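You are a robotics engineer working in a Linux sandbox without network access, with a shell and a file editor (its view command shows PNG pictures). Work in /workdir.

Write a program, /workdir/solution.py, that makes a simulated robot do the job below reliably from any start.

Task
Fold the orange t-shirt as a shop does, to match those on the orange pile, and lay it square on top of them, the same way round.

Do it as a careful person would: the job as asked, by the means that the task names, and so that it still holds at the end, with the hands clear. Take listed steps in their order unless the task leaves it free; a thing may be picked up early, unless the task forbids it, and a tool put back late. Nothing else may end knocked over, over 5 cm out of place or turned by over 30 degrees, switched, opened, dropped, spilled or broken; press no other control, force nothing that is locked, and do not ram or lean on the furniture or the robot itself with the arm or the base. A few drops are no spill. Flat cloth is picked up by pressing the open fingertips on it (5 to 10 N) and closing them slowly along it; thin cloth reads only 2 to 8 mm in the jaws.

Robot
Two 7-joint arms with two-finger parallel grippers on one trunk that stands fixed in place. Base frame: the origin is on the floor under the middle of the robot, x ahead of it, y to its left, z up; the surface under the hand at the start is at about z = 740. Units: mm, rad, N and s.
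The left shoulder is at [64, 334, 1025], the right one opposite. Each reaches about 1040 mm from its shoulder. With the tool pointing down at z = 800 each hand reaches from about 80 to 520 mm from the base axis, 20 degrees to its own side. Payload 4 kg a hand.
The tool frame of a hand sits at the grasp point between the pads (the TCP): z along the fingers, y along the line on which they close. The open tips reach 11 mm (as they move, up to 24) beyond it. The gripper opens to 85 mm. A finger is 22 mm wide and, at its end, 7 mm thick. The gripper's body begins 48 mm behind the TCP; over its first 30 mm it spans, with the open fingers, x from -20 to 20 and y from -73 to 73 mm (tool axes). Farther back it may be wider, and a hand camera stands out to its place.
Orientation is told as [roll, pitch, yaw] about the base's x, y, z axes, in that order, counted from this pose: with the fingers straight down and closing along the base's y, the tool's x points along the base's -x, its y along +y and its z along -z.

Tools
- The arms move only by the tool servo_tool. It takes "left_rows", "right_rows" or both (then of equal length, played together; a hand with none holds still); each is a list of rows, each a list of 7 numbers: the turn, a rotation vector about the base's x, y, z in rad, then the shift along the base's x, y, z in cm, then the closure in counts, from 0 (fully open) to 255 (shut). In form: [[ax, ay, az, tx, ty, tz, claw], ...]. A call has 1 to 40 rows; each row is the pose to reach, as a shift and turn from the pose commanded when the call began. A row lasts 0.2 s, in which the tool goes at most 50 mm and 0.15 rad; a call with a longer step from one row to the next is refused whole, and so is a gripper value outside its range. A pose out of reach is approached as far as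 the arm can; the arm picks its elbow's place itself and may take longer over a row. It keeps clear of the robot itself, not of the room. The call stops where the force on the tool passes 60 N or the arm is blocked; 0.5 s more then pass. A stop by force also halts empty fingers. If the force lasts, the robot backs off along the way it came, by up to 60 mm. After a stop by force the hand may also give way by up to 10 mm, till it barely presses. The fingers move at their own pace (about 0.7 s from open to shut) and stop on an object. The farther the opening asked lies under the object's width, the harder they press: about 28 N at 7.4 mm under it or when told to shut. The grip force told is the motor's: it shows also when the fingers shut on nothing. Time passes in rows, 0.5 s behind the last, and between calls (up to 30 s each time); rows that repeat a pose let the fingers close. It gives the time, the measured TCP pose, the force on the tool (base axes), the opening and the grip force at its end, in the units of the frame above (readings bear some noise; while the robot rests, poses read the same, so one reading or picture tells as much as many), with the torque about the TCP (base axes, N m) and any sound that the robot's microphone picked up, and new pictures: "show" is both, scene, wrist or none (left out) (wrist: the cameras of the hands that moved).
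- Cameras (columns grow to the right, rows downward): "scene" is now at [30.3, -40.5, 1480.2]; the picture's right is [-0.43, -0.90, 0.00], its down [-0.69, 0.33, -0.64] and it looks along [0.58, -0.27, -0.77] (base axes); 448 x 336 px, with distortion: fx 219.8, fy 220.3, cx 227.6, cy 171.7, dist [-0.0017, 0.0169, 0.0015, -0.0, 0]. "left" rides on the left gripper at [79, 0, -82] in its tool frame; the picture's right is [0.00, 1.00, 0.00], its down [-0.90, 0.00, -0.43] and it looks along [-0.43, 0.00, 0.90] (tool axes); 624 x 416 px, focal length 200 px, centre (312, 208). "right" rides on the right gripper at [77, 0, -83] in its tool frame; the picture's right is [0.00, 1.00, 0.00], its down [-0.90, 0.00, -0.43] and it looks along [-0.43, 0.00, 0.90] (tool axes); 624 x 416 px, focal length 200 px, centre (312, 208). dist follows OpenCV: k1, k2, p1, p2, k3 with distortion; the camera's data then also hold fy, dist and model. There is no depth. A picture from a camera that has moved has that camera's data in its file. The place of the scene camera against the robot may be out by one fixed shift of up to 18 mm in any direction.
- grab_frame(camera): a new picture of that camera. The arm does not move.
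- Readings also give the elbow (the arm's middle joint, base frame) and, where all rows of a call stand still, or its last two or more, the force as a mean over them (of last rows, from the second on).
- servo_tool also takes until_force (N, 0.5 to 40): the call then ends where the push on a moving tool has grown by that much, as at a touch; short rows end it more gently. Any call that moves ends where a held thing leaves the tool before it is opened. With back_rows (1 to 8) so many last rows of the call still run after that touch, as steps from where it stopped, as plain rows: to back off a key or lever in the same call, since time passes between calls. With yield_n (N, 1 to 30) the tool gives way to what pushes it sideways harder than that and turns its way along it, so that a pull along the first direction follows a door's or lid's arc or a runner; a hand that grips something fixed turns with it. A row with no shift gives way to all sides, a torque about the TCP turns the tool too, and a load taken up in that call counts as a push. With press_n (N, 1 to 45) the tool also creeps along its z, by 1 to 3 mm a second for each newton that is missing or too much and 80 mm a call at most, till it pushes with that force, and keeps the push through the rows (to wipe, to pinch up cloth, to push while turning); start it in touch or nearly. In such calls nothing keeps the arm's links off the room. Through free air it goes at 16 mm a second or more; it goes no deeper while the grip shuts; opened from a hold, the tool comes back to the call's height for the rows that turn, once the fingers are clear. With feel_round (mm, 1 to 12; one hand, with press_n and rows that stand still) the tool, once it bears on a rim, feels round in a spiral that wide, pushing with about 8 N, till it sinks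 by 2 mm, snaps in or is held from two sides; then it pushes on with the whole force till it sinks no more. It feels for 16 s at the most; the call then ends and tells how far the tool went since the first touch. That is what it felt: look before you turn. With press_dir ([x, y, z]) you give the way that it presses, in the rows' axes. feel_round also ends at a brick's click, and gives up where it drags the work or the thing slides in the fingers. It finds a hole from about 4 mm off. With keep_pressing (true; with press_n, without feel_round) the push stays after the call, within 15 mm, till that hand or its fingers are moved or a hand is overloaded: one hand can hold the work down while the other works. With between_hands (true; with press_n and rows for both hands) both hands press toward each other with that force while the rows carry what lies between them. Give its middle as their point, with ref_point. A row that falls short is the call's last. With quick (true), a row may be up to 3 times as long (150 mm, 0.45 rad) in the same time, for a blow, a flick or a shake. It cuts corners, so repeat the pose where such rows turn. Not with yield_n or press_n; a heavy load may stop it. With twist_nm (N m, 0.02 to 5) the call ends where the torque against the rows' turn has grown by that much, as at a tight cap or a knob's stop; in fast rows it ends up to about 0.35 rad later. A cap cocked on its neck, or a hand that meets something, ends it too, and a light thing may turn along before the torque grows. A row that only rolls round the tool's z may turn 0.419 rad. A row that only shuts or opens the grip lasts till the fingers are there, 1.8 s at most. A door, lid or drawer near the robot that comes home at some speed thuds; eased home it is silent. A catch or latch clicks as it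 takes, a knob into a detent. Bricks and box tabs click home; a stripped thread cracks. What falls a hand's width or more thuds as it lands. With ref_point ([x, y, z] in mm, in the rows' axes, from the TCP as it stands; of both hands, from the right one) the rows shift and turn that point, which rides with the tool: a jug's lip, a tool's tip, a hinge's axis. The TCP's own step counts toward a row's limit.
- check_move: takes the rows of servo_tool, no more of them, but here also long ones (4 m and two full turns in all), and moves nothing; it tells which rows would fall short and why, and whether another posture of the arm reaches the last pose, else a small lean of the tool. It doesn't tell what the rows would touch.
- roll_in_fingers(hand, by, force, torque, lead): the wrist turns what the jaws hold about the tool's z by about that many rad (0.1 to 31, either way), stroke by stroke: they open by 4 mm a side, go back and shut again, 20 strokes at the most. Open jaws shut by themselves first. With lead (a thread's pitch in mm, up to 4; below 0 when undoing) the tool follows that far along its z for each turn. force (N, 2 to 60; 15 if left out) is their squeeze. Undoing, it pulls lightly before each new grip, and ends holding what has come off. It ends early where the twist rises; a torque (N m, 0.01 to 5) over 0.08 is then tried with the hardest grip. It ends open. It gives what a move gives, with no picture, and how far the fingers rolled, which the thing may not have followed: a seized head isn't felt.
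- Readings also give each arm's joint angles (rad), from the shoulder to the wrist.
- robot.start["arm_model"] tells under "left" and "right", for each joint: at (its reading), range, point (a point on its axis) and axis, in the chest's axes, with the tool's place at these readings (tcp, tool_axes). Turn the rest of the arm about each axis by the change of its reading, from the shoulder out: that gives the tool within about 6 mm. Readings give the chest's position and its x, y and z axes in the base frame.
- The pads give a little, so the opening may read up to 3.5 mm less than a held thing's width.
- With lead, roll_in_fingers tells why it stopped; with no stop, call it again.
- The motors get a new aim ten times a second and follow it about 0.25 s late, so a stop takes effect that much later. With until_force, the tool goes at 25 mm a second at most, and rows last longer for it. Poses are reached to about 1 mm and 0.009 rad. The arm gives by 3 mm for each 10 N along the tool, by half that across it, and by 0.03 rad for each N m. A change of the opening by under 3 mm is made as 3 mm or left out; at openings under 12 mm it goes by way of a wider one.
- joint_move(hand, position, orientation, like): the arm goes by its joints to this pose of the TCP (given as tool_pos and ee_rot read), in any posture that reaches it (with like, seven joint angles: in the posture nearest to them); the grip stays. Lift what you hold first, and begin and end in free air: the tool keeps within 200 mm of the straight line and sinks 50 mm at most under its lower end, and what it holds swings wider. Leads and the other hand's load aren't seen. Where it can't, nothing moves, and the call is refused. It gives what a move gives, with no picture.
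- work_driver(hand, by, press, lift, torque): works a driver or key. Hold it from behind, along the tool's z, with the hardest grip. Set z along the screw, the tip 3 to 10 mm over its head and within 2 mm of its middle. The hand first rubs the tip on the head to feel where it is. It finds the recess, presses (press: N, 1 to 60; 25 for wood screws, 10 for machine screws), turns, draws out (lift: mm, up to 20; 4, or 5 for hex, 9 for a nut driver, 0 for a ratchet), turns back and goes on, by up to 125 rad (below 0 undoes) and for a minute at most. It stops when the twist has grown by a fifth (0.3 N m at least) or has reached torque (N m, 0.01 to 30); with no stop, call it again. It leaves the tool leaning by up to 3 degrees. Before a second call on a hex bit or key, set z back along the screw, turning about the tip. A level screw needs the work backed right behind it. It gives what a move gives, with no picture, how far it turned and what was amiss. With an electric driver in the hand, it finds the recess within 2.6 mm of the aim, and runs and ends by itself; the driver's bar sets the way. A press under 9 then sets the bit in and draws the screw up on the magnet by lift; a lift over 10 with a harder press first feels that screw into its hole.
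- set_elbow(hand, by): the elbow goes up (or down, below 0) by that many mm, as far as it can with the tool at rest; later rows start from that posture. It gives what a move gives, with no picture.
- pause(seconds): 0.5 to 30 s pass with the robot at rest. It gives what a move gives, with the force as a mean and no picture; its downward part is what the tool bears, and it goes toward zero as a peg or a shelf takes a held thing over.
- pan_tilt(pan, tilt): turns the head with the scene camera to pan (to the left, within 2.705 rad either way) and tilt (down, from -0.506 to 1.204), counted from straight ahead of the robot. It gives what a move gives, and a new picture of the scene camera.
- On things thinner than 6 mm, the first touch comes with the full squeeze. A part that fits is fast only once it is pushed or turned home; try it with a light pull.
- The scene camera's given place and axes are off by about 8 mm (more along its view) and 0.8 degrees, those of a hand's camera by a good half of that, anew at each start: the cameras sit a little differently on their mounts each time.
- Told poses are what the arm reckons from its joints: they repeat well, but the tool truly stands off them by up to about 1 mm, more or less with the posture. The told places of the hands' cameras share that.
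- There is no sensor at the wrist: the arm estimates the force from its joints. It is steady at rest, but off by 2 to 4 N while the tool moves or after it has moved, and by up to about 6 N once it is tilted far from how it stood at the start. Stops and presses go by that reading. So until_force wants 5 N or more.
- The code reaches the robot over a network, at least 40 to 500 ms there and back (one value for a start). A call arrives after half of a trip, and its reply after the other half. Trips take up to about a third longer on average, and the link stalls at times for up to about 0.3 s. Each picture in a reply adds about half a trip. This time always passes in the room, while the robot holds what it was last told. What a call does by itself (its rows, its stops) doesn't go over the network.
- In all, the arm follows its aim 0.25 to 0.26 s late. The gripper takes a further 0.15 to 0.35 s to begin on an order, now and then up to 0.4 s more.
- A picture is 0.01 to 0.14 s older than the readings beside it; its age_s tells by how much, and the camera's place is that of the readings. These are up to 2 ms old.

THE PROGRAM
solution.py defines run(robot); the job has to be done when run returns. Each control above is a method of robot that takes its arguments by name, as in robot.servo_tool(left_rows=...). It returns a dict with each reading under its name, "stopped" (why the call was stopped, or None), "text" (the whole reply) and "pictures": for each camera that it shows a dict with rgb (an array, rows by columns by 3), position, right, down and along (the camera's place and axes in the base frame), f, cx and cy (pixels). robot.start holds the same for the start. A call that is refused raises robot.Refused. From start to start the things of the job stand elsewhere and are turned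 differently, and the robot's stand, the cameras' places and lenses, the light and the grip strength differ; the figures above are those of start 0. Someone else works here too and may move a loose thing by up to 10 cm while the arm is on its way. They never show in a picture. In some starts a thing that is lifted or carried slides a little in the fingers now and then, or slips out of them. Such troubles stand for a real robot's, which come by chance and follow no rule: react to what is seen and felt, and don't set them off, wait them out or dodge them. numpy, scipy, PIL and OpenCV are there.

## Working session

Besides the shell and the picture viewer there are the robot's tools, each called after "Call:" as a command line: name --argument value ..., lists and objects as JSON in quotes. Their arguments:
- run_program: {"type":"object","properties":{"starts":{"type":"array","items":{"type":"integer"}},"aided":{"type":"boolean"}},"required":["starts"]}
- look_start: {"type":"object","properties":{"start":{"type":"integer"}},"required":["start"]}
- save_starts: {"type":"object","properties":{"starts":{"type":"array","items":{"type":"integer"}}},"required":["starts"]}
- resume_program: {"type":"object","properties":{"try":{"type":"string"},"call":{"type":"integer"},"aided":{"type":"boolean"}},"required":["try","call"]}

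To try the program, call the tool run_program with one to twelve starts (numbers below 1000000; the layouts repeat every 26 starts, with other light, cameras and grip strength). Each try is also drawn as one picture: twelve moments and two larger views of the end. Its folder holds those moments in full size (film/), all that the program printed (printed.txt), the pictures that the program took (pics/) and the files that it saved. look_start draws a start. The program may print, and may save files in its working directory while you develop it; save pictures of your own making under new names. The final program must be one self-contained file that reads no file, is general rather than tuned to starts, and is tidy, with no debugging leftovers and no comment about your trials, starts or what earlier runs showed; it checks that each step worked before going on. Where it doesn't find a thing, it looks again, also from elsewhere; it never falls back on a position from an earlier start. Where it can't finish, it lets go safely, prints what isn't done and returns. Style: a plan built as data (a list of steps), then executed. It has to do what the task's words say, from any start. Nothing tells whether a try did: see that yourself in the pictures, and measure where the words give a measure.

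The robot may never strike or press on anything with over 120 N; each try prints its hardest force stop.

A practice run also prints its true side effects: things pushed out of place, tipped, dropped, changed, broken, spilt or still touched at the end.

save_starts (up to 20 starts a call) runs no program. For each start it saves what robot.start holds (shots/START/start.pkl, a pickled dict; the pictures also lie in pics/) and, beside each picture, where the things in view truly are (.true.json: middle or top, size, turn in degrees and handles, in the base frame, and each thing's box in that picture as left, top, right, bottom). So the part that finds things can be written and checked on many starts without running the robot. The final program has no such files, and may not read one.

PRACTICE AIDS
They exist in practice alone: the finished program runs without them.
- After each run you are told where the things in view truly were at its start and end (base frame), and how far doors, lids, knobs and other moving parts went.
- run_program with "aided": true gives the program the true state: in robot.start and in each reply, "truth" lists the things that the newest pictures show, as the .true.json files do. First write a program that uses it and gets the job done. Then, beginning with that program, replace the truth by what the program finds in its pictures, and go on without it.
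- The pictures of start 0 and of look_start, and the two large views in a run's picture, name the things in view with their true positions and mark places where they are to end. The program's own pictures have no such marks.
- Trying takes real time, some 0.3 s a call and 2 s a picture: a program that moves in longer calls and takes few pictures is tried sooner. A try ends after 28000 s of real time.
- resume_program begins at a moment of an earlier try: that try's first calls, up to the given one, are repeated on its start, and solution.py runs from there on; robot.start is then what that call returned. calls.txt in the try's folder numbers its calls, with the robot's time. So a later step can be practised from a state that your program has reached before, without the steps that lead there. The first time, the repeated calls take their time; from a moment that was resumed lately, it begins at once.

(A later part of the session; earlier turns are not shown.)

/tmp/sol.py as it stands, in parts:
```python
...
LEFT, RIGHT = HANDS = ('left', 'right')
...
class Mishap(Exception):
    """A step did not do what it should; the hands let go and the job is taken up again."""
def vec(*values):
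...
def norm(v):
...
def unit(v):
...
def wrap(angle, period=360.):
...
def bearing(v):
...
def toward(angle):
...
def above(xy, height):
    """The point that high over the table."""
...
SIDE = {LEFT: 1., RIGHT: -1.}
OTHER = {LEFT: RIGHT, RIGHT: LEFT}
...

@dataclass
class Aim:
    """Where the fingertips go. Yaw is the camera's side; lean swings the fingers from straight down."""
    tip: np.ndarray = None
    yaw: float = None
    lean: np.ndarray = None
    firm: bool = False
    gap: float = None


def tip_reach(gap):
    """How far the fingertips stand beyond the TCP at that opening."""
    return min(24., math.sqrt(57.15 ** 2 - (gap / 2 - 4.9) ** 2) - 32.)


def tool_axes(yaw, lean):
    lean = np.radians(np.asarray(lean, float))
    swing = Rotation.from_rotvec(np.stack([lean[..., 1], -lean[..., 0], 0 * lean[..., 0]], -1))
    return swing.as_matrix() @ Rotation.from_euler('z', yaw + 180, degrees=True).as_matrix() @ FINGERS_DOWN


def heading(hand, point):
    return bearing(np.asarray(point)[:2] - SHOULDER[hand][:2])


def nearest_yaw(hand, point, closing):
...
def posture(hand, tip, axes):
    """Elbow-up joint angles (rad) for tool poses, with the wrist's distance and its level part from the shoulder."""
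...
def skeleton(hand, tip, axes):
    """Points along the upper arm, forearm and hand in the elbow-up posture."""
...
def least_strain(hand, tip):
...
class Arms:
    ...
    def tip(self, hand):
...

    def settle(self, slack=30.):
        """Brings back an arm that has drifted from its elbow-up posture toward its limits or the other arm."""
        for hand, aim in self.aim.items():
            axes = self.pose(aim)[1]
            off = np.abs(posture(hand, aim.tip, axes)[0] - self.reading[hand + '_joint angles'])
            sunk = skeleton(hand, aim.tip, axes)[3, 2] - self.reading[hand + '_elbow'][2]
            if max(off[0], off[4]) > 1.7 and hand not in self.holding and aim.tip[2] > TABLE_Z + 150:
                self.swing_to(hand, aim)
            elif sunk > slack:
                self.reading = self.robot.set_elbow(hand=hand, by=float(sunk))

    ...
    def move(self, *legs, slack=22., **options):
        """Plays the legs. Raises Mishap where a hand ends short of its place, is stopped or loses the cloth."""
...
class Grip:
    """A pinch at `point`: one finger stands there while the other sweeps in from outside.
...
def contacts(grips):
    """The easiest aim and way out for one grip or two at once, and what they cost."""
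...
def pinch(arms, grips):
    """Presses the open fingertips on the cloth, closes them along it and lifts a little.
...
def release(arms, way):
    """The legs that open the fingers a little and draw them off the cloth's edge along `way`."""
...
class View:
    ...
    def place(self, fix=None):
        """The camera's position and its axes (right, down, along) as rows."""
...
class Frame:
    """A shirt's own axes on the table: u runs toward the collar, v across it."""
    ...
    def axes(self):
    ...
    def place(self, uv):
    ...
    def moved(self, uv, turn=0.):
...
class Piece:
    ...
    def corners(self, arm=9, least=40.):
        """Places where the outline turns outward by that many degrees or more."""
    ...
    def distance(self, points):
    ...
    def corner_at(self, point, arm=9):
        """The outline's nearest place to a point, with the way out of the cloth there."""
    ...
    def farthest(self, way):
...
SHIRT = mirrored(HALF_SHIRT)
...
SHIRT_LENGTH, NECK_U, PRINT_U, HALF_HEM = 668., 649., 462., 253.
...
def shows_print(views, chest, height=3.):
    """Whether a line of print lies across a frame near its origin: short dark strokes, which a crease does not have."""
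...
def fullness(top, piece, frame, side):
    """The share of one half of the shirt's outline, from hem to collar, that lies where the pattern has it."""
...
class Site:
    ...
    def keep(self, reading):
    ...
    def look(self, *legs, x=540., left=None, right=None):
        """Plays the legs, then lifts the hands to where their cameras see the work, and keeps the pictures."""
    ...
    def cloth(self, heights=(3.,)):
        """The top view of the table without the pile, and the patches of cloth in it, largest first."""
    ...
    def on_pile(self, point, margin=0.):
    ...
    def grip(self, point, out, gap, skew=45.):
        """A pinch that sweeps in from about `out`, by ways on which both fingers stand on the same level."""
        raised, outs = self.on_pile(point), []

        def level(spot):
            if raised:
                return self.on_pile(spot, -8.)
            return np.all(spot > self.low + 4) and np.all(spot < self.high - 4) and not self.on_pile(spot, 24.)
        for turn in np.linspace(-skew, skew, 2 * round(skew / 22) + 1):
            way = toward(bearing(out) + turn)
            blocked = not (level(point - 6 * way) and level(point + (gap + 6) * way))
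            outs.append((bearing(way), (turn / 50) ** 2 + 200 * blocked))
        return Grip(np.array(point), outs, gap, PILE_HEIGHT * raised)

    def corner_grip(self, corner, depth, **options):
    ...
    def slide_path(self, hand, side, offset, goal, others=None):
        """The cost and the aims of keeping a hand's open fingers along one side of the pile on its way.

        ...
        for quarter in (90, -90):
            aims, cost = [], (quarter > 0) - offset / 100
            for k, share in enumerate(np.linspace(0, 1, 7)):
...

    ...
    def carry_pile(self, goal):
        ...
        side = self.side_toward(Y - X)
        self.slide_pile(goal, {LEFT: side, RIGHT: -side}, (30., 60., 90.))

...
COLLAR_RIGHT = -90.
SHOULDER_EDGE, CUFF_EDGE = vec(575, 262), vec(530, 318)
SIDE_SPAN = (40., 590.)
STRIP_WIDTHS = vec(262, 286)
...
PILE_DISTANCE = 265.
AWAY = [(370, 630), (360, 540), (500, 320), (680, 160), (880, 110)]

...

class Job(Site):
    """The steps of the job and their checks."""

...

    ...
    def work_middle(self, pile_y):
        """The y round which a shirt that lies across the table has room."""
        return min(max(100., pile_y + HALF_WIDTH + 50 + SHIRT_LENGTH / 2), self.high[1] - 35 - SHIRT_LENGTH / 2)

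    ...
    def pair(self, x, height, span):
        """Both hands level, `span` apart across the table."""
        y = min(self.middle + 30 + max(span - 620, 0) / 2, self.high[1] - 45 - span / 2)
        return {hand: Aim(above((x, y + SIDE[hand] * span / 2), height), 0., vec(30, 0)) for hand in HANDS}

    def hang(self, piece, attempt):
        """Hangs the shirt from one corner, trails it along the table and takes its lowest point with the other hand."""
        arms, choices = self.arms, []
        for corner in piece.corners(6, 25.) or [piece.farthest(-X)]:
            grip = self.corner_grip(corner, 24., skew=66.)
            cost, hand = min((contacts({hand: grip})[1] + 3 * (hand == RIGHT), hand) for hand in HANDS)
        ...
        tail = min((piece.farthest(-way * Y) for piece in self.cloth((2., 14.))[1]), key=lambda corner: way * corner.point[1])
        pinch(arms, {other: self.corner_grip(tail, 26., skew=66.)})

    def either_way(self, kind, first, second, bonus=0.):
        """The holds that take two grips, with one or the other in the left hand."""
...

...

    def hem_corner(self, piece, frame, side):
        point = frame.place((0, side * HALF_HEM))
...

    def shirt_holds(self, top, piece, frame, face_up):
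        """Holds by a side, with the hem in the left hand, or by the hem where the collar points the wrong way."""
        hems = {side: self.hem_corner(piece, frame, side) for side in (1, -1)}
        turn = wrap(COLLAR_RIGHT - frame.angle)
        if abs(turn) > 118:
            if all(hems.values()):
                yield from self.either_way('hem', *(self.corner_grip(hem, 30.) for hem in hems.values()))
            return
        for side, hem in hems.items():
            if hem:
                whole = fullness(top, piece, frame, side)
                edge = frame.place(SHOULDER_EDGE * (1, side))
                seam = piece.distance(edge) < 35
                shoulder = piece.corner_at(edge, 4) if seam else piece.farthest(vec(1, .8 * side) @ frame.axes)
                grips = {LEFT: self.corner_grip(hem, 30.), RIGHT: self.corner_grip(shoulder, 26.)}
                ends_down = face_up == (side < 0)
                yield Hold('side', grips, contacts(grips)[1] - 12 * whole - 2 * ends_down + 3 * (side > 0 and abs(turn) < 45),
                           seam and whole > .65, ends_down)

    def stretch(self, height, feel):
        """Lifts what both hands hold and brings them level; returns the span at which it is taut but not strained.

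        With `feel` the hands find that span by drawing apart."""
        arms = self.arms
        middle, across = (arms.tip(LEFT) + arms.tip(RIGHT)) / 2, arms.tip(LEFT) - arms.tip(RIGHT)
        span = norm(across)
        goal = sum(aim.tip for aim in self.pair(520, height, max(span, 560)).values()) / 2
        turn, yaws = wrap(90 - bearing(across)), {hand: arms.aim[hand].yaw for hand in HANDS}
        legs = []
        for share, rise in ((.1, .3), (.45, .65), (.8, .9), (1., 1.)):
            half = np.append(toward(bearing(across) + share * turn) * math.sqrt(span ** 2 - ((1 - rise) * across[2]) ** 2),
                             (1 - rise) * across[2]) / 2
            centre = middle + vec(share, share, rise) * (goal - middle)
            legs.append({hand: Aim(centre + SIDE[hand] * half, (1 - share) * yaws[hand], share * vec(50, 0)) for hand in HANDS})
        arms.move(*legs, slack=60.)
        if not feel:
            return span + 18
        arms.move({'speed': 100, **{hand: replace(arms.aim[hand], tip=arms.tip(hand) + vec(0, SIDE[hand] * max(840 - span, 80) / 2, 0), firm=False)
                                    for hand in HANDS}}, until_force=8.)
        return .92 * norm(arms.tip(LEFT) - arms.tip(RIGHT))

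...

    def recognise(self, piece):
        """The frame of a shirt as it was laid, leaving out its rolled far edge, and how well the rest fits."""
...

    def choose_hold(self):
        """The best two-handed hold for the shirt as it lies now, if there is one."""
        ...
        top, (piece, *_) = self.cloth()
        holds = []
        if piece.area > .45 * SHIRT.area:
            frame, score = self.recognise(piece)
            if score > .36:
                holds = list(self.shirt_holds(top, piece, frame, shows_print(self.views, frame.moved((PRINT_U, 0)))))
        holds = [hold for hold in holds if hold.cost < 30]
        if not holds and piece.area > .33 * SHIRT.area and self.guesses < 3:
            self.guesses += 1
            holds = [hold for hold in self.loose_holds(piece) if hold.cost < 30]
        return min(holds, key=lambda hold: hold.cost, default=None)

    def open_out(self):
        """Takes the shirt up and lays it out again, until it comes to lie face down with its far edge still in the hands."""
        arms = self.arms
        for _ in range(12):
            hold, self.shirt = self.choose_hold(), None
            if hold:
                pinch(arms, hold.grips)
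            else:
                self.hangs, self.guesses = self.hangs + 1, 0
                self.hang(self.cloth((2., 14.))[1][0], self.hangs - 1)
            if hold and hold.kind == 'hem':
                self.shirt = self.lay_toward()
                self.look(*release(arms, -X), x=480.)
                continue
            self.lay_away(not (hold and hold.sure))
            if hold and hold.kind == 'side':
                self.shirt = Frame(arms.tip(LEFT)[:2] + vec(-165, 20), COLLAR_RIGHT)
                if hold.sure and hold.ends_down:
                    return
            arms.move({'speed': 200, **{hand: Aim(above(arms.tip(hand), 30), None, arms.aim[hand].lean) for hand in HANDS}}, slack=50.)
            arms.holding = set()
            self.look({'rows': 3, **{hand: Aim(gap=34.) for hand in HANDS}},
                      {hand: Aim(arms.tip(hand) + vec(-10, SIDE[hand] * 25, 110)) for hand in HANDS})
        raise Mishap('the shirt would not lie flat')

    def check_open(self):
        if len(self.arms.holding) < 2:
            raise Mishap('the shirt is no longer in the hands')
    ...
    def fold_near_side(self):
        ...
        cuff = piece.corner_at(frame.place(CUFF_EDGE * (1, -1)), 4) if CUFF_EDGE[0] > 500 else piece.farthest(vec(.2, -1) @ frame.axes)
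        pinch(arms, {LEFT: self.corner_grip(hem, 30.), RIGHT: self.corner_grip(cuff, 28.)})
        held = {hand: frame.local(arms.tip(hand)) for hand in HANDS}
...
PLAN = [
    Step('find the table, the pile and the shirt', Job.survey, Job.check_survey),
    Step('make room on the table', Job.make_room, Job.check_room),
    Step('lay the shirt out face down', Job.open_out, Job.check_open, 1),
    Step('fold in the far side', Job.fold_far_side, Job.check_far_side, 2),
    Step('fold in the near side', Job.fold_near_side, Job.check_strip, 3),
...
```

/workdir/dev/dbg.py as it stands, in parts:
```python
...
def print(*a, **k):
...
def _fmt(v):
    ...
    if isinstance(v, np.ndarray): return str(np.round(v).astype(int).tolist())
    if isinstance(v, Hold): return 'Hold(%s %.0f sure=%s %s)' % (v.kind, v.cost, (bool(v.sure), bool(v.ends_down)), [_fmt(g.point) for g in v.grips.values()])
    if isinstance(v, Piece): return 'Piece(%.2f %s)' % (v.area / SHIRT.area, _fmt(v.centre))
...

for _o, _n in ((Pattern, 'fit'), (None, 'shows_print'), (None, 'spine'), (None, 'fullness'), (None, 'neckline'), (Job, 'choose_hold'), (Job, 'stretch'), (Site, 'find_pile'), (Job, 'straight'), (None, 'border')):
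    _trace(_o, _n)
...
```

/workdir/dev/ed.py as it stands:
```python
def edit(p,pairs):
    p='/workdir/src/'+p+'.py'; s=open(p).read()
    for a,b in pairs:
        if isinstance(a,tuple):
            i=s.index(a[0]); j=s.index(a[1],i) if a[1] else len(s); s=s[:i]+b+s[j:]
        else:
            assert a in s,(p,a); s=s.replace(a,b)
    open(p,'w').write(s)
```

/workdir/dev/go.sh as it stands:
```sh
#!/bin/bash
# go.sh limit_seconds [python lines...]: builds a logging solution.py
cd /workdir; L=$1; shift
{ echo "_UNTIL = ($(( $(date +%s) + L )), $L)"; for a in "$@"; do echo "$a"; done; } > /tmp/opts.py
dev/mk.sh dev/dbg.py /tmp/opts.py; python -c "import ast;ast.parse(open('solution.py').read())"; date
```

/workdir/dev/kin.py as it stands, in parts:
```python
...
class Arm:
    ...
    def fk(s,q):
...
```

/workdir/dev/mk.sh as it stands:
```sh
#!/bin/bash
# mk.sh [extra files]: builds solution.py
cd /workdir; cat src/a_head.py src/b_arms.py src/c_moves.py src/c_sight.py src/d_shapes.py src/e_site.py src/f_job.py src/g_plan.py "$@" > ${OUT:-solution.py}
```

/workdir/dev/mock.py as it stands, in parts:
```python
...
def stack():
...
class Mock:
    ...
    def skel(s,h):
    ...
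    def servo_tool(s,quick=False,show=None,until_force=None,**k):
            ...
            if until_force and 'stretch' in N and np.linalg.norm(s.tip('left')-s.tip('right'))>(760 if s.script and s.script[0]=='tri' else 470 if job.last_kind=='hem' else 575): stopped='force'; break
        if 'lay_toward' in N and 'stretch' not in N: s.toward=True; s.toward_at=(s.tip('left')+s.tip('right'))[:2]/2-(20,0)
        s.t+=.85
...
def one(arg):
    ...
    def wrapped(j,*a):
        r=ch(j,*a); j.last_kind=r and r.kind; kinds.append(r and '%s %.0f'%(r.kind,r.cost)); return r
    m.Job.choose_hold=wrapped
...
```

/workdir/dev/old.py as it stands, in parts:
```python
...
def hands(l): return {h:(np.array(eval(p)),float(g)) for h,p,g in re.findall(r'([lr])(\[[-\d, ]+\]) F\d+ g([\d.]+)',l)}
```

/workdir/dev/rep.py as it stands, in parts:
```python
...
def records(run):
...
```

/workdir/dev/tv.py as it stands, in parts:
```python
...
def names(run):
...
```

```bash
cd /workdir; cat > /tmp/e.py <<'EOF'
import sys; sys.path.insert(0,'dev')
from ed import edit
edit('f_job',[
("SHOULDER_EDGE, CUFF_EDGE = vec(575, 262), vec(530, 318)\n","SHOULDER_EDGE, CUFF_EDGE = vec(582, 245), vec(530, 318)\nSIDE_HELD, HEM_HELD = 540., 464.\n"),
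("AWAY = [(370, 630), (360, 540), (500, 320), (680, 160), (880, 110)]","AWAY = [(340, 720), (385, 600), (450, 460), (550, 310), (690, 165), (880, 110)]"),
(('@dataclass\nclass Hold:','class Job(Site)'),'''@dataclass
class Hold:
    """A way to take the shirt up with both hands, `length` of cloth apart. `collar` is its bearing once laid again."""
    grips: dict
    length: float
    collar: float = None
    merit: float = 0.
    last: bool = False

    @property
    def across(self):
        return self.grips[LEFT].point - self.grips[RIGHT].point

    @property
    def span(self):
        """How far apart the hands have to be for the cloth to be taut but not strained."""
        apart = norm(self.across)
        return apart + 15 + np.clip(self.length - apart, 0, .1 * apart)

    def cost(self):
        turn = abs(wrap(bearing(self.across) - 90))
        return contacts(self.grips)[1] + (turn / 60) ** 2 + 100 * (turn > 125) - self.merit


'''),
("self.high[1] - 35 - SHIRT_LENGTH / 2)","self.high[1] - 100 - SHIRT_LENGTH / 2)"),
("self.high[1] - 45 - span / 2)","self.high[1] - 115 - span / 2)"),
('''        """Hangs the shirt from one corner, trails it along the table and takes its lowest point with the other hand."""''',
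'''        """Hangs the shirt from one corner, trails it along the table and takes its lowest point with the other hand.

        Returns the length of cloth between the hands."""'''),
("grip = self.corner_grip(corner, 24., skew=66.)","grip = self.corner_grip(corner, 28., skew=66.)"),
("""        pinch(arms, {other: self.corner_grip(tail, 26., skew=66.)})
""","""        pinch(arms, {other: self.corner_grip(tail, 28., skew=66.)})
        return norm((arms.tip(LEFT) - arms.tip(RIGHT))[:2]) + 85
"""),
(('    def either_way(','    def hem_corner('),'''    def guessed_holds(self, piece):
        """Holds for an outline that is not recognised.

        A broad one is taken by its near corners. A triangle has a hem corner at its sharper end and a sleeve at its apex."""
        if piece.area > .65 * SHIRT.area:
            yield Hold({hand: self.corner_grip(piece.farthest(vec(-1, .8 * SIDE[hand])), 32.) for hand in HANDS}, SIDE_HELD)
        elif piece.area > .33 * SHIRT.area and np.ptp(piece.points[:, 1]) > 600:
            ends = {hand: piece.farthest(vec(.3, SIDE[hand])) for hand in HANDS}
            sharp = min(HANDS, key=lambda h: np.ptp(piece.points[np.abs(piece.points[:, 1] - ends[h].point[1]) < 150, 0]))
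            apex = piece.farthest(-X).point
            shoulder = piece.corner_at(apex + 130 * unit(ends[OTHER[sharp]].point - apex), 4)
            yield Hold({sharp: self.corner_grip(ends[sharp], 32.), OTHER[sharp]: self.corner_grip(shoulder, 28.)},
                       SIDE_HELD, SIDE[sharp] * COLLAR_RIGHT)

'''),
(('    def shirt_holds(','    def recognise('),'''    def shirt_holds(self, top, piece, frame, face_up):
        """Holds by a side, and by the hem where the collar points to the left and the shirt has to be turned."""
        hems = {side: self.hem_corner(piece, frame, side) for side in (1, -1)}
        hem_hand = LEFT if abs(wrap(COLLAR_RIGHT - frame.angle)) < 118 else RIGHT
        if hem_hand == RIGHT and all(hems.values()):
            for side in (1, -1):
                yield Hold({LEFT: self.corner_grip(hems[side], 32.), RIGHT: self.corner_grip(hems[-side], 32.)}, HEM_HELD, 0., 30.)
        for side, hem in hems.items():
            if hem:
                whole = fullness(top, piece, frame, side)
                edge = frame.place(SHOULDER_EDGE * (1, side))
                seam = piece.distance(edge) < 35
                shoulder = piece.corner_at(edge, 4) if seam else piece.farthest(vec(1, .8 * side) @ frame.axes)
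                grips = {hem_hand: self.corner_grip(hem, 32.), OTHER[hem_hand]: self.corner_grip(shoulder, 28.)}
                last = hem_hand == LEFT and face_up == (side < 0) and seam and whole > .65 and piece.area > .5 * SHIRT.area
                far = (frame.axes[1] @ X) * side > .7
                yield Hold(grips, SIDE_HELD, SIDE[hem_hand] * COLLAR_RIGHT, 12 * whole + 2 * last - 3 * far, last)

    def lift(self, height, span):
        """Lifts what both hands hold, brings them level and draws them `span` apart."""
        arms = self.arms
        middle, across = (arms.tip(LEFT) + arms.tip(RIGHT)) / 2, arms.tip(LEFT) - arms.tip(RIGHT)
        goal = sum(aim.tip for aim in self.pair(520, height, span).values()) / 2
        turn, yaws = wrap(90 - bearing(across)), {hand: arms.aim[hand].yaw for hand in HANDS}
        legs = []
        for share, rise in ((.1, .3), (.45, .65), (.8, .9), (1., 1.)):
            length, drop = norm(across) + share * (span - norm(across)), (1 - rise) * across[2]
            half = np.append(toward(bearing(across) + share * turn) * math.sqrt(length ** 2 - drop ** 2), drop) / 2
            centre = middle + vec(share, share, rise) * (goal - middle)
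            legs.append({hand: Aim(centre + SIDE[hand] * half, (1 - share) * yaws[hand], share * vec(50, 0)) for hand in HANDS})
        arms.move(*legs, {'rows': 2}, slack=60.)

    def lay_away(self, span, top):
        """Trails the shirt onto the table, away from the robot; the hands end low at its far edge.

        It is swung back while it hangs clear, and touches down as it moves away, so that no sleeve gets under it."""
        self.lift(top, span)
        shift = max(self.low[0] - 330, 0.)
        far = AWAY[-1][0] + shift
        while far > 700 and max(least_strain(hand, aim.tip) for hand, aim in self.pair(far, 60, span).items()) > .3:
            far -= 10
        shift += max(far - AWAY[-1][0] - shift, -30.)
        legs = [self.pair(x + shift, height, span) for x, height in AWAY[:-1] if height <= top]
        self.keep(self.arms.move(*legs, {'speed': 300, **self.pair(far, AWAY[-1][1], span)}, {'rows': 1}, show='scene', slack=50.))

    def lay_toward(self, span):
        """Trails the shirt, held by its hem, onto the table toward the robot; returns its frame."""
        self.lift(730, span)
        near = max(self.low[0] + 75, 320.)
        self.arms.move(self.pair(860, 720, span), self.pair(820, 600, span), self.pair(near + 110, 120, span),
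                       {'speed': 200, **self.pair(near, 14, span)}, slack=50.)
        return Frame((self.arms.tip(LEFT) + self.arms.tip(RIGHT))[:2] / 2 - 20 * X, 0.)

'''),
(('        holds = []\n        if piece.area > .45','    def check_open('),'''        holds = []
        if piece.area > .45 * SHIRT.area:
            frame, score = self.recognise(piece)
            if score > .38:
                holds = list(self.shirt_holds(top, piece, frame, shows_print(self.views, frame.moved((PRINT_U, 0)))))
        holds = [hold for hold in holds if hold.cost() < 30]
        if not holds and self.guesses < 3:
            self.guesses += 1
            holds = [hold for hold in self.guessed_holds(piece) if hold.cost() < 30]
        return min(holds, key=Hold.cost, default=None)

    def open_out(self):
        """Takes the shirt up and lays it out again, until it comes to lie face down with its far edge still in the hands."""
        arms = self.arms
        for _ in range(12):
            hold, self.shirt = self.choose_hold(), None
            if not hold:
                self.hangs, self.guesses = self.hangs + 1, 0
                self.lay_away(self.hang(self.cloth((2., 14.))[1][0], self.hangs - 1), 620)
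            else:
                pinch(arms, hold.grips)
                if hold.collar == 0:
                    self.shirt = self.lay_toward(hold.span)
                    self.look(*release(arms, -X), x=480.)
                    continue
                self.lay_away(hold.span, 730)
                if hold.collar:
                    hand = LEFT if hold.collar == COLLAR_RIGHT else RIGHT
                    self.shirt = Frame(arms.tip(hand)[:2] + vec(-165, 20 * SIDE[hand]), hold.collar)
                if hold.last:
                    return
            arms.move({'speed': 200, **{hand: Aim(above(arms.tip(hand), 30), None, arms.aim[hand].lean) for hand in HANDS}}, slack=50.)
            arms.holding = set()
            self.look({'rows': 3, **{hand: Aim(gap=34.) for hand in HANDS}},
                      {hand: Aim(arms.tip(hand) + vec(-10, SIDE[hand] * 25, 110)) for hand in HANDS})
        raise Mishap('the shirt would not lie flat')

'''),
("pinch(arms, {LEFT: self.corner_grip(hem, 30.), RIGHT: self.corner_grip(cuff, 28.)})","pinch(arms, {LEFT: self.corner_grip(hem, 32.), RIGHT: self.corner_grip(cuff, 30.)})"),
])
edit('e_site',[
("""        raised, outs = self.on_pile(point), []
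""","""        point = np.clip(point, self.low + 12, self.high - 12)
        raised, outs = self.on_pile(point), []
"""),
("return Grip(np.array(point), outs","return Grip(point, outs"),
("(30., 60., 90.))","(0., 25., 50.))"),
("aims, cost = [], (quarter > 0) - offset / 100","aims, cost = [], float(quarter > 0)"),
])
EOF
python /tmp/e.py
python - <<'EOF'
import re
s=open('/workdir/dev/dbg.py').read()
s=s.replace("""return 'Hold(%s %.0f sure=%s %s)' % (v.kind, v.cost, (bool(v.sure), bool(v.ends_down)), [_fmt(g.point) for g in v.grips.values()])""","""return 'Hold(collar %s merit %.0f last=%s span %.0f %s)' % (v.collar, v.merit, bool(v.last), v.span, [h[0] + _fmt(g.point) for h, g in v.grips.items()])""").replace("(Job, 'stretch')","(Job, 'hang')")
open('/workdir/dev/dbg.py','w').write(s)
s=open('/workdir/dev/mock.py').read()
s=s.replace("j.last_kind=r and r.kind; kinds.append(r and '%s %.0f'%(r.kind,r.cost))","kinds.append(r and '%s %.0f'%(r.collar,r.cost()))").replace("'stretch' not in N","'lift' not in N")
open('/workdir/dev/mock.py','w').write(s)
EOF
OUT=/tmp/sol.py dev/mk.sh; (OMP_NUM_THREADS=1 python dev/mock.py 20 3 21 17 0:tri,left,up,down > /tmp/m1.txt 2>&1 &  OMP_NUM_THREADS=1 python dev/mock.py 4 0 8 6 12 > /tmp/m2.txt 2>&1; wait); cat /tmp/m1.txt /tmp/m2.txt
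```

```text
== layout 20 (416, -912)
done
   sim 224 s, cpu 12 s, elbows 3 [None, '-90.0 -3', '-90.0 -14']
   MOCK pinch near 112 [403. -52. 817.] [618. -45. 814.]
   MOCK put_pile_back/straighten_pile/carry_pile/slide_pile near 25 [ 342. -269.  824.] [ 700. -261.  824.]
== layout 3 (616, -613)
done
   sim 213 s, cpu 12 s, elbows 5 [None, '-90.0 -3', '-90.0 -14']
   MOCK put_pile_back/straighten_pile/carry_pile/slide_pile near 118 [ 383. -213.  825.] [ 744. -211.  827.]
== layout 21 (516, -412)
done
   sim 216 s, cpu 12 s, elbows 5 [None, '-90.0 -4', '-90.0 -14']
   MOCK pinch near 61 [632.   3. 925.] [403.   3. 931.]
   MOCK put_pile_back/straighten_pile/carry_pile/slide_pile near 1 [ 343. -213.  798.] [ 704. -209.  802.]
== layout 17 (516, -13)
done
   sim 206 s, cpu 12 s, elbows 3 [None, '-90.0 -4', '-90.0 -14']
   MOCK put_pile_back/straighten_pile/carry_pile/slide_pile near 21 [ 342. -142.  820.] [ 703. -140.  826.]
== layout 0 (466, -762)
done
   sim 285 s, cpu 14 s, elbows 2 [None, '-90.0 -3', '0.0 -27', '-90.0 -5', '-90.0 -14']
   MOCK open_out/pinch near 0 [ 448. -276.  819.] [ 894. -286.  821.]
   MOCK fold_length/pinch near 36 [ 399. -246.  817.] [ 639. -245.  817.]
   MOCK pinch near 69 [632.  30. 764.] [402.  29. 765.]
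   MOCK  near 59 [632.  13. 789.] [402.  12. 790.]
   MOCK put_pile_back/straighten_pile/carry_pile/slide_pile near 29 [ 342. -213.  823.] [ 704. -210.  827.]
== layout 4 (417, 88)
done
   sim 215 s, cpu 12 s, elbows 5 [None, '-90.0 -3', '-90.0 -14']
== layout 0 (466, -762)
done
   sim 227 s, cpu 12 s, elbows 5 [None, '-90.0 -3', '-90.0 -14']
   MOCK fold_length/pinch near 54 [ 400. -246.  817.] [ 640. -245.  816.]
   MOCK pinch near 72 [632.   3. 925.] [404.   3. 931.]
   MOCK put_pile_back/straighten_pile/carry_pile/slide_pile near 2 [ 341. -213.  798.] [ 703. -209.  802.]
== layout 8 (416, -112)
done
   sim 216 s, cpu 12 s, elbows 6 [None, '-90.0 -4', '-90.0 -14']
   MOCK fold_length/pinch near 46 [409. -85. 817.] [639. -82. 814.]
   MOCK pinch near 41 [631.   6. 925.] [403.   5. 931.]
== layout 6 (566, -63)
done
   sim 203 s, cpu 12 s, elbows 2 [None, '-90.0 -4', '-90.0 -14']
   MOCK pinch near 1 [632.  21. 815.] [402.  20. 818.]
== layout 12 (566, -712)
done
   sim 228 s, cpu 12 s, elbows 6 [None, '-90.0 -3', '-90.0 -14']
   MOCK fold_length/pinch near 39 [ 399. -202.  817.] [ 640. -202.  815.]
   MOCK pinch near 74 [631.  26. 764.] [402.  27. 765.]
   MOCK  near 63 [631.  10. 789.] [402.  10. 790.]
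```

```bash
cd /workdir; cat dev/kin.py; cat > /tmp/a.py <<'EOF'
import sys; sys.path.insert(0,'/workdir/dev')
import mock, numpy as np
from scipy.spatial.distance import cdist
old=mock.Mock.servo_tool
def st(s,**k):
    r=old(s,**k); N,job=mock.stack(); m=s.m
    dm=cdist(s.skel('left'),s.skel('right')); 
    if dm.min()<150:
        sk={};ideal={}
        for h in m.HANDS:
            p,R,P,_=s.arm[h].fk(s.q[h]); sk[h]=m.skeleton(h,p+24*R[:,2],R); ideal[h]=m.posture(h,p+24*R[:,2],R)[0]
        print([n for n in N if n in('pinch','fold_length','slide_pile','put_pile_back','turn_pile')],'mock %.0f'%dm.min(),np.unravel_index(dm.argmin(),dm.shape),'ideal %.0f'%cdist(sk['left'],sk['right']).min())
        for h in m.HANDS: print('   ',h,s.tip(h).round(),s.q[h].round(2),ideal[h].round(2), 'z',s.arm[h].fk(s.q[h])[1][:,2].round(2))
    return r
mock.Mock.servo_tool=st
for a in sys.argv[1:]: mock.one(a)
EOF
OMP_NUM_THREADS=1 python /tmp/a.py 12 3 20
```

```text
import numpy as np, pickle
from scipy.spatial.transform import Rotation as Rot
M=pickle.load(open('/workdir/shots/0/start.pkl','rb'))['arm_model']
CH=np.array([0,0,1024.7])
def rodr(a,t):
    K=np.array([[0,-a[2],a[1]],[a[2],0,-a[0]],[-a[1],a[0],0]]); return np.eye(3)+np.sin(t)*K+(1-np.cos(t))*K@K
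class Arm:
    def __init__(s,h):
        m=M[h]; s.at=np.array(m['at']); s.rng=np.array(m['range']); s.pt=np.array(m['point'])+CH; s.ax=np.array(m['axis']); s.ax/=np.linalg.norm(s.ax,axis=1)[:,None]
        s.tcp=np.array(m['tcp'])+CH; s.R=np.array(m['tool_axes']).T
    def fk(s,q):
        R=np.eye(3); t=np.zeros(3); P=[];A=[]
        for i in range(7):
            P.append(R@s.pt[i]+t); A.append(R@s.ax[i])
            Ri=rodr(s.ax[i],q[i]-s.at[i]); t=t+R@(s.pt[i]-Ri@s.pt[i]); R=R@Ri
        return R@s.tcp+t,R@s.R,np.array(P),np.array(A)
    def ik(s,p,R,q,it=40):
        q=np.array(q,float)
        for k in range(it):
            pp,RR,P,A=s.fk(q)
            e=np.r_[p-pp,300*Rot.from_matrix(R@RR.T).as_rotvec()]
            if np.linalg.norm(e)<.2: break
            J=np.vstack([np.cross(A,pp-P).T,300*A.T])
            w=np.clip(np.minimum(q-s.rng[:,0],s.rng[:,1]-q)/.4,.03,1)
            d=w*(J.T@np.linalg.solve((J*w)@J.T+100*np.eye(6),e))
            d*=min(1,.3/np.abs(d).max())
            q=np.clip(q+d,s.rng[:,0],s.rng[:,1])
        return q,np.linalg.norm(e)
if __name__=='__main__':
    for h in('left','right'):
        a=Arm(h); p,R,P,A=a.fk(np.zeros(7)); print(h,p.round(),R.round(2),P.round(),A.round(2),sep='\n')
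== layout 12 (566, -712)
['pinch', 'fold_length'] mock 126 (np.int64(19), np.int64(6)) ideal 166
    left [ 399. -202.  817.] [ 0.74  0.9  -0.66  1.39  0.89  0.93 -1.21] [ 1.09  0.8  -0.    1.38  0.24  0.75 -0.79] z [ 0.25 -0.12 -0.96]
    right [ 640. -202.  815.] [ 0.46  0.84  0.49  1.33 -0.46  1.    0.57] [ 0.22  0.81  0.    1.32 -0.02  0.94  0.26] z [ 0.06  0.03 -1.  ]
['pinch'] mock 102 (np.int64(9), np.int64(19)) ideal 181
    left [640.   2. 816.] [ 0.67  1.22  0.9   0.59 -0.91  1.65 -0.6 ] [ 0.47  1.17 -0.    0.54 -0.1   1.52 -0.84] z [-0.13 -0.05 -0.99]
    right [403.   1. 818.] [ 0.39  0.69 -0.74  1.85  0.9   0.83 -1.63] [ 0.89  0.57  0.    1.85  0.29  0.61 -1.11] z [ 0.21  0.   -0.98]
['pinch'] mock 91 (np.int64(9), np.int64(18)) ideal 194
    left [631.  26. 764.] [ 0.71  1.23  0.9   0.81 -0.91  1.5  -0.47] [ 0.44  1.14 -0.    0.77 -0.1   1.33 -0.8 ] z [-0.13 -0.05 -0.99]
    right [402.  27. 765.] [ 0.94  0.69  0.03  1.84  0.31  0.5  -1.17] [ 0.92  0.7   0.    1.82  0.34  0.52 -1.21] z [ 0.21  0.   -0.98]
done
   sim 228 s, cpu 11 s, elbows 6 [None, '-90.0 -3', '-90.0 -14']
   MOCK fold_length/pinch/st near 39 [ 399. -202.  817.] [ 640. -202.  815.]
   MOCK pinch/st near 74 [631.  26. 764.] [402.  27. 765.]
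   MOCK st near 63 [631.  10. 789.] [402.  10. 790.]
== layout 3 (616, -613)
['slide_pile', 'put_pile_back'] mock 47 (np.int64(19), np.int64(7)) ideal 159
    left [ 383. -213.  825.] [ 0.82  0.85 -0.49  1.34  0.61  0.89 -1.48] [ 1.09  0.8  -0.    1.33  0.12  0.81 -1.16] z [ 0.17 -0.14 -0.98]
    right [ 744. -211.  827.] [-2.65 -1.03 -2.2   1.19 -1.08  1.1   0.5 ] [ 0.13  0.87  0.    1.2  -0.14  0.77 -0.05] z [ 0.28  0.14 -0.95]
done
   sim 213 s, cpu 12 s, elbows 5 [None, '-90.0 -3', '-90.0 -14']
   MOCK put_pile_back/straighten_pile/carry_pile/slide_pile/st near 118 [ 383. -213.  825.] [ 744. -211.  827.]
== layout 20 (416, -912)
['pinch'] mock 53 (np.int64(19), np.int64(9)) ideal 176
    left [403. -52. 817.] [ 1.25  0.66  0.47  1.74 -0.19  0.67 -0.75] [ 0.95  0.63 -0.    1.71  0.27  0.69 -1.15] z [ 0.21  0.   -0.98]
    right [618. -45. 814.] [-2.45 -1.15 -2.18  0.86 -0.91  1.56 -0.4 ] [ 0.43  1.02  0.    0.87 -0.1   1.34 -0.79] z [-0.12  0.05 -0.99]
['slide_pile', 'put_pile_back'] mock 140 (np.int64(19), np.int64(6)) ideal 146
    left [ 342. -269.  824.] [ 1.32  0.92  0.45  1.12 -0.46  1.05 -0.85] [ 1.12  0.91 -0.    1.08 -0.03  1.01 -1.1 ] z [ 0.04 -0.14 -0.99]
    right [ 700. -261.  824.] [ 0.07  0.79  0.06  1.39 -0.26  0.73  0.14] [ 0.05  0.79  0.    1.38 -0.19  0.72  0.08] z [ 0.25  0.14 -0.96]
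['slide_pile', 'put_pile_back'] mock 147 (np.int64(19), np.int64(6)) ideal 155
    left [ 342. -269.  799.] [ 1.32  0.95  0.44  1.14 -0.47  1.   -0.83] [ 1.12  0.94 -0.    1.11 -0.04  0.95 -1.1 ] z [ 0.04 -0.14 -0.99]
    right [ 700. -261.  799.] [ 0.07  0.82  0.05  1.41 -0.27  0.67  0.15] [ 0.05  0.82  0.    1.4  -0.21  0.66  0.1 ] z [ 0.25  0.14 -0.96]
done
   sim 224 s, cpu 12 s, elbows 3 [None, '-90.0 -3', '-90.0 -14']
   MOCK pinch/st near 112 [403. -52. 817.] [618. -45. 814.]
   MOCK put_pile_back/straighten_pile/carry_pile/slide_pile/st near 25 [ 342. -269.  824.] [ 700. -261.  824.]
```

```bash
cd /workdir; cat > /tmp/a.py <<'EOF'
import sys; sys.path.insert(0,'/workdir/dev')
from tv import *
from scipy.spatial.transform import Rotation as Rot
for s in (0,3,4,6,7,13,17,20,21,8,12,19):
    run=f'026_start{s}'; R=records(run); N=names(run); out=[]; sw=[]
    for k,n,kw,r in R[1:]:
        if 'refused' in r: continue
        if n=='joint_move' and k>4: sw.append(k)
        if n=='set_elbow': sw.append('e%d(%.0f)'%(k,kw['by']))
        for h in m.HANDS:
            ax=Rot.from_euler('xyz',r[h+'_ee_rot']).as_matrix()@m.FINGERS_DOWN; tip=np.array(r[h+'_tool_pos'])+24*ax[:,2]
            if tip[2]<800 and 'pinch' in N[k]:
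                e=m.skeleton(h,tip,ax)[3]-r[h+'_elbow']; out.append('%s%.0f'%(h[0],np.linalg.norm(e))+('!' if r[h+'_joint angles'][1]<-.2 else ''))
    print(s,' '.join(out),sw)
EOF
python /tmp/a.py
```

```text
0 l66 r102 l66 r63 l27 r75 l91 r4 l54 r65 l40 r80 l85 r43 [44]
3 l64 r76 l12 r45 l52 r43 l61 r10 l91 r4 l113 r2 l47 r7 l61 r7 l76 r15 ['e19(37)', 'e53(32)']
4 l24 r19 l15 r87 l18 r91 l34 r55 l10 r40 l33 r63 l31 r63 ['e40(30)', 'e66(61)']
6 l54 r4 l23 r29 l8 r88 l30 r20 l53 r15 l26 r68 l53 r99 ['e14(30)', 'e26(31)', 'e66(32)']
7 l74 r67 l38 r39 r38 l37 r38 l46 r19 l25 r20 l38 r9 l19 r21 ['e19(40)', 'e29(46)']
13 l89 r79 l73 r62 l82 r7 l52 r14 l59 r18 l37 r104 l42 r48 l33 r18 l26 r28 l28 r6 ['e19(32)']
17 l54 r11 r13 l83 r6 l76 r8 l69 r6 l62 r66 l75 r61 l68 r70 l34 r50 ['e14(56)']
20 l58 l55 r86 l45 r33 l18 r15 r15 l19 r15 l50 r32 l9 l9 r29 l56 r103 l51 r29 []
21 l74 r52 l25 r37 l35 r43 l37 r21 l94 r3 l115 r36 l47 r15 l67 r29 l27 r17 ['e19(34)', 'e60(57)', 'e80(89)', 'e86(68)', 93]
8 l1 r3 l21 r49 r49 l23 r49 l13 r15 l43 r3 l71 r17 l89 r9 l107 r8 l113 r3 l26 r4 ['e72(34)']
12 l54 r87 l30 r50 l80 r61 l105 r13 l110 r26 l128 r39 l44 r42 l51 r42 l56 r24 ['e19(32)', 'e58(42)']
19 l66 r36 l66 r85 l76 r60 l76 l76 r60 l78 r23 l41 r9 l66 r7 l70 r81 ['e41(47)']
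```

```bash
cd /workdir; sed -i 's/def settle(self, slack=30.):/def settle(self):/; s/elif sunk > slack:/elif sunk > 15:/' src/b_arms.py
cat > dev/opt1.py <<'EOF'
_m = re.search(r'start(\d+)', _os.environ.get('RUN', _os.getcwd()))
_N = int(_m.group(1)) if _m else 0
_V = {0: 0, 3: 1, 4: 2, 6: 3, 7: 0, 13: 1, 17: 2, 20: 3, 21: 0, 8: 1, 12: 2, 19: 3}.get(_N, _N % 4)
if _V & 1: SHOULDER_EDGE = vec(572, 268)
if _V & 2: CUFF_EDGE = vec(478, 362)


def _loose(check, words, after=0):
    seen = []
    def inner(job):
        try:
            check(job)
        except Mishap as e:
            if not any(w in str(e) for w in words): raise
            seen.append(1)
            if len(seen) <= after: raise
            print('setback (ignored): %s' % e)
    return inner


PLAN[3].check = _loose(PLAN[3].check, ['does not lie flat', 'not folded in straight'], 1)
PLAN[4].check = _loose(PLAN[4].check, ['not folded in straight'])
PLAN[5].check = _loose(PLAN[5].check, ['not the size', 'is not up'])
PLAN[6].check = _loose(PLAN[6].check, ['not the size', 'is not up'])
PLAN[7].check = _loose(PLAN[7].check, ['lie square'])
MOST_MISHAPS = 5
EOF
OUT=/tmp/sol.py dev/mk.sh; OMP_NUM_THREADS=1 python dev/mock.py 12; dev/go.sh 3500 "$(cat dev/opt1.py)"
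```

```text
== layout 12 (566, -712)
done
   sim 231 s, cpu 12 s, elbows 7 [None, '-90.0 -3', '-90.0 -14']
   MOCK fold_length/pinch near 39 [ 399. -202.  817.] [ 640. -202.  815.]
   MOCK pinch near 63 [641.   2. 816.] [403.   1. 818.]
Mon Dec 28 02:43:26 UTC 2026
```

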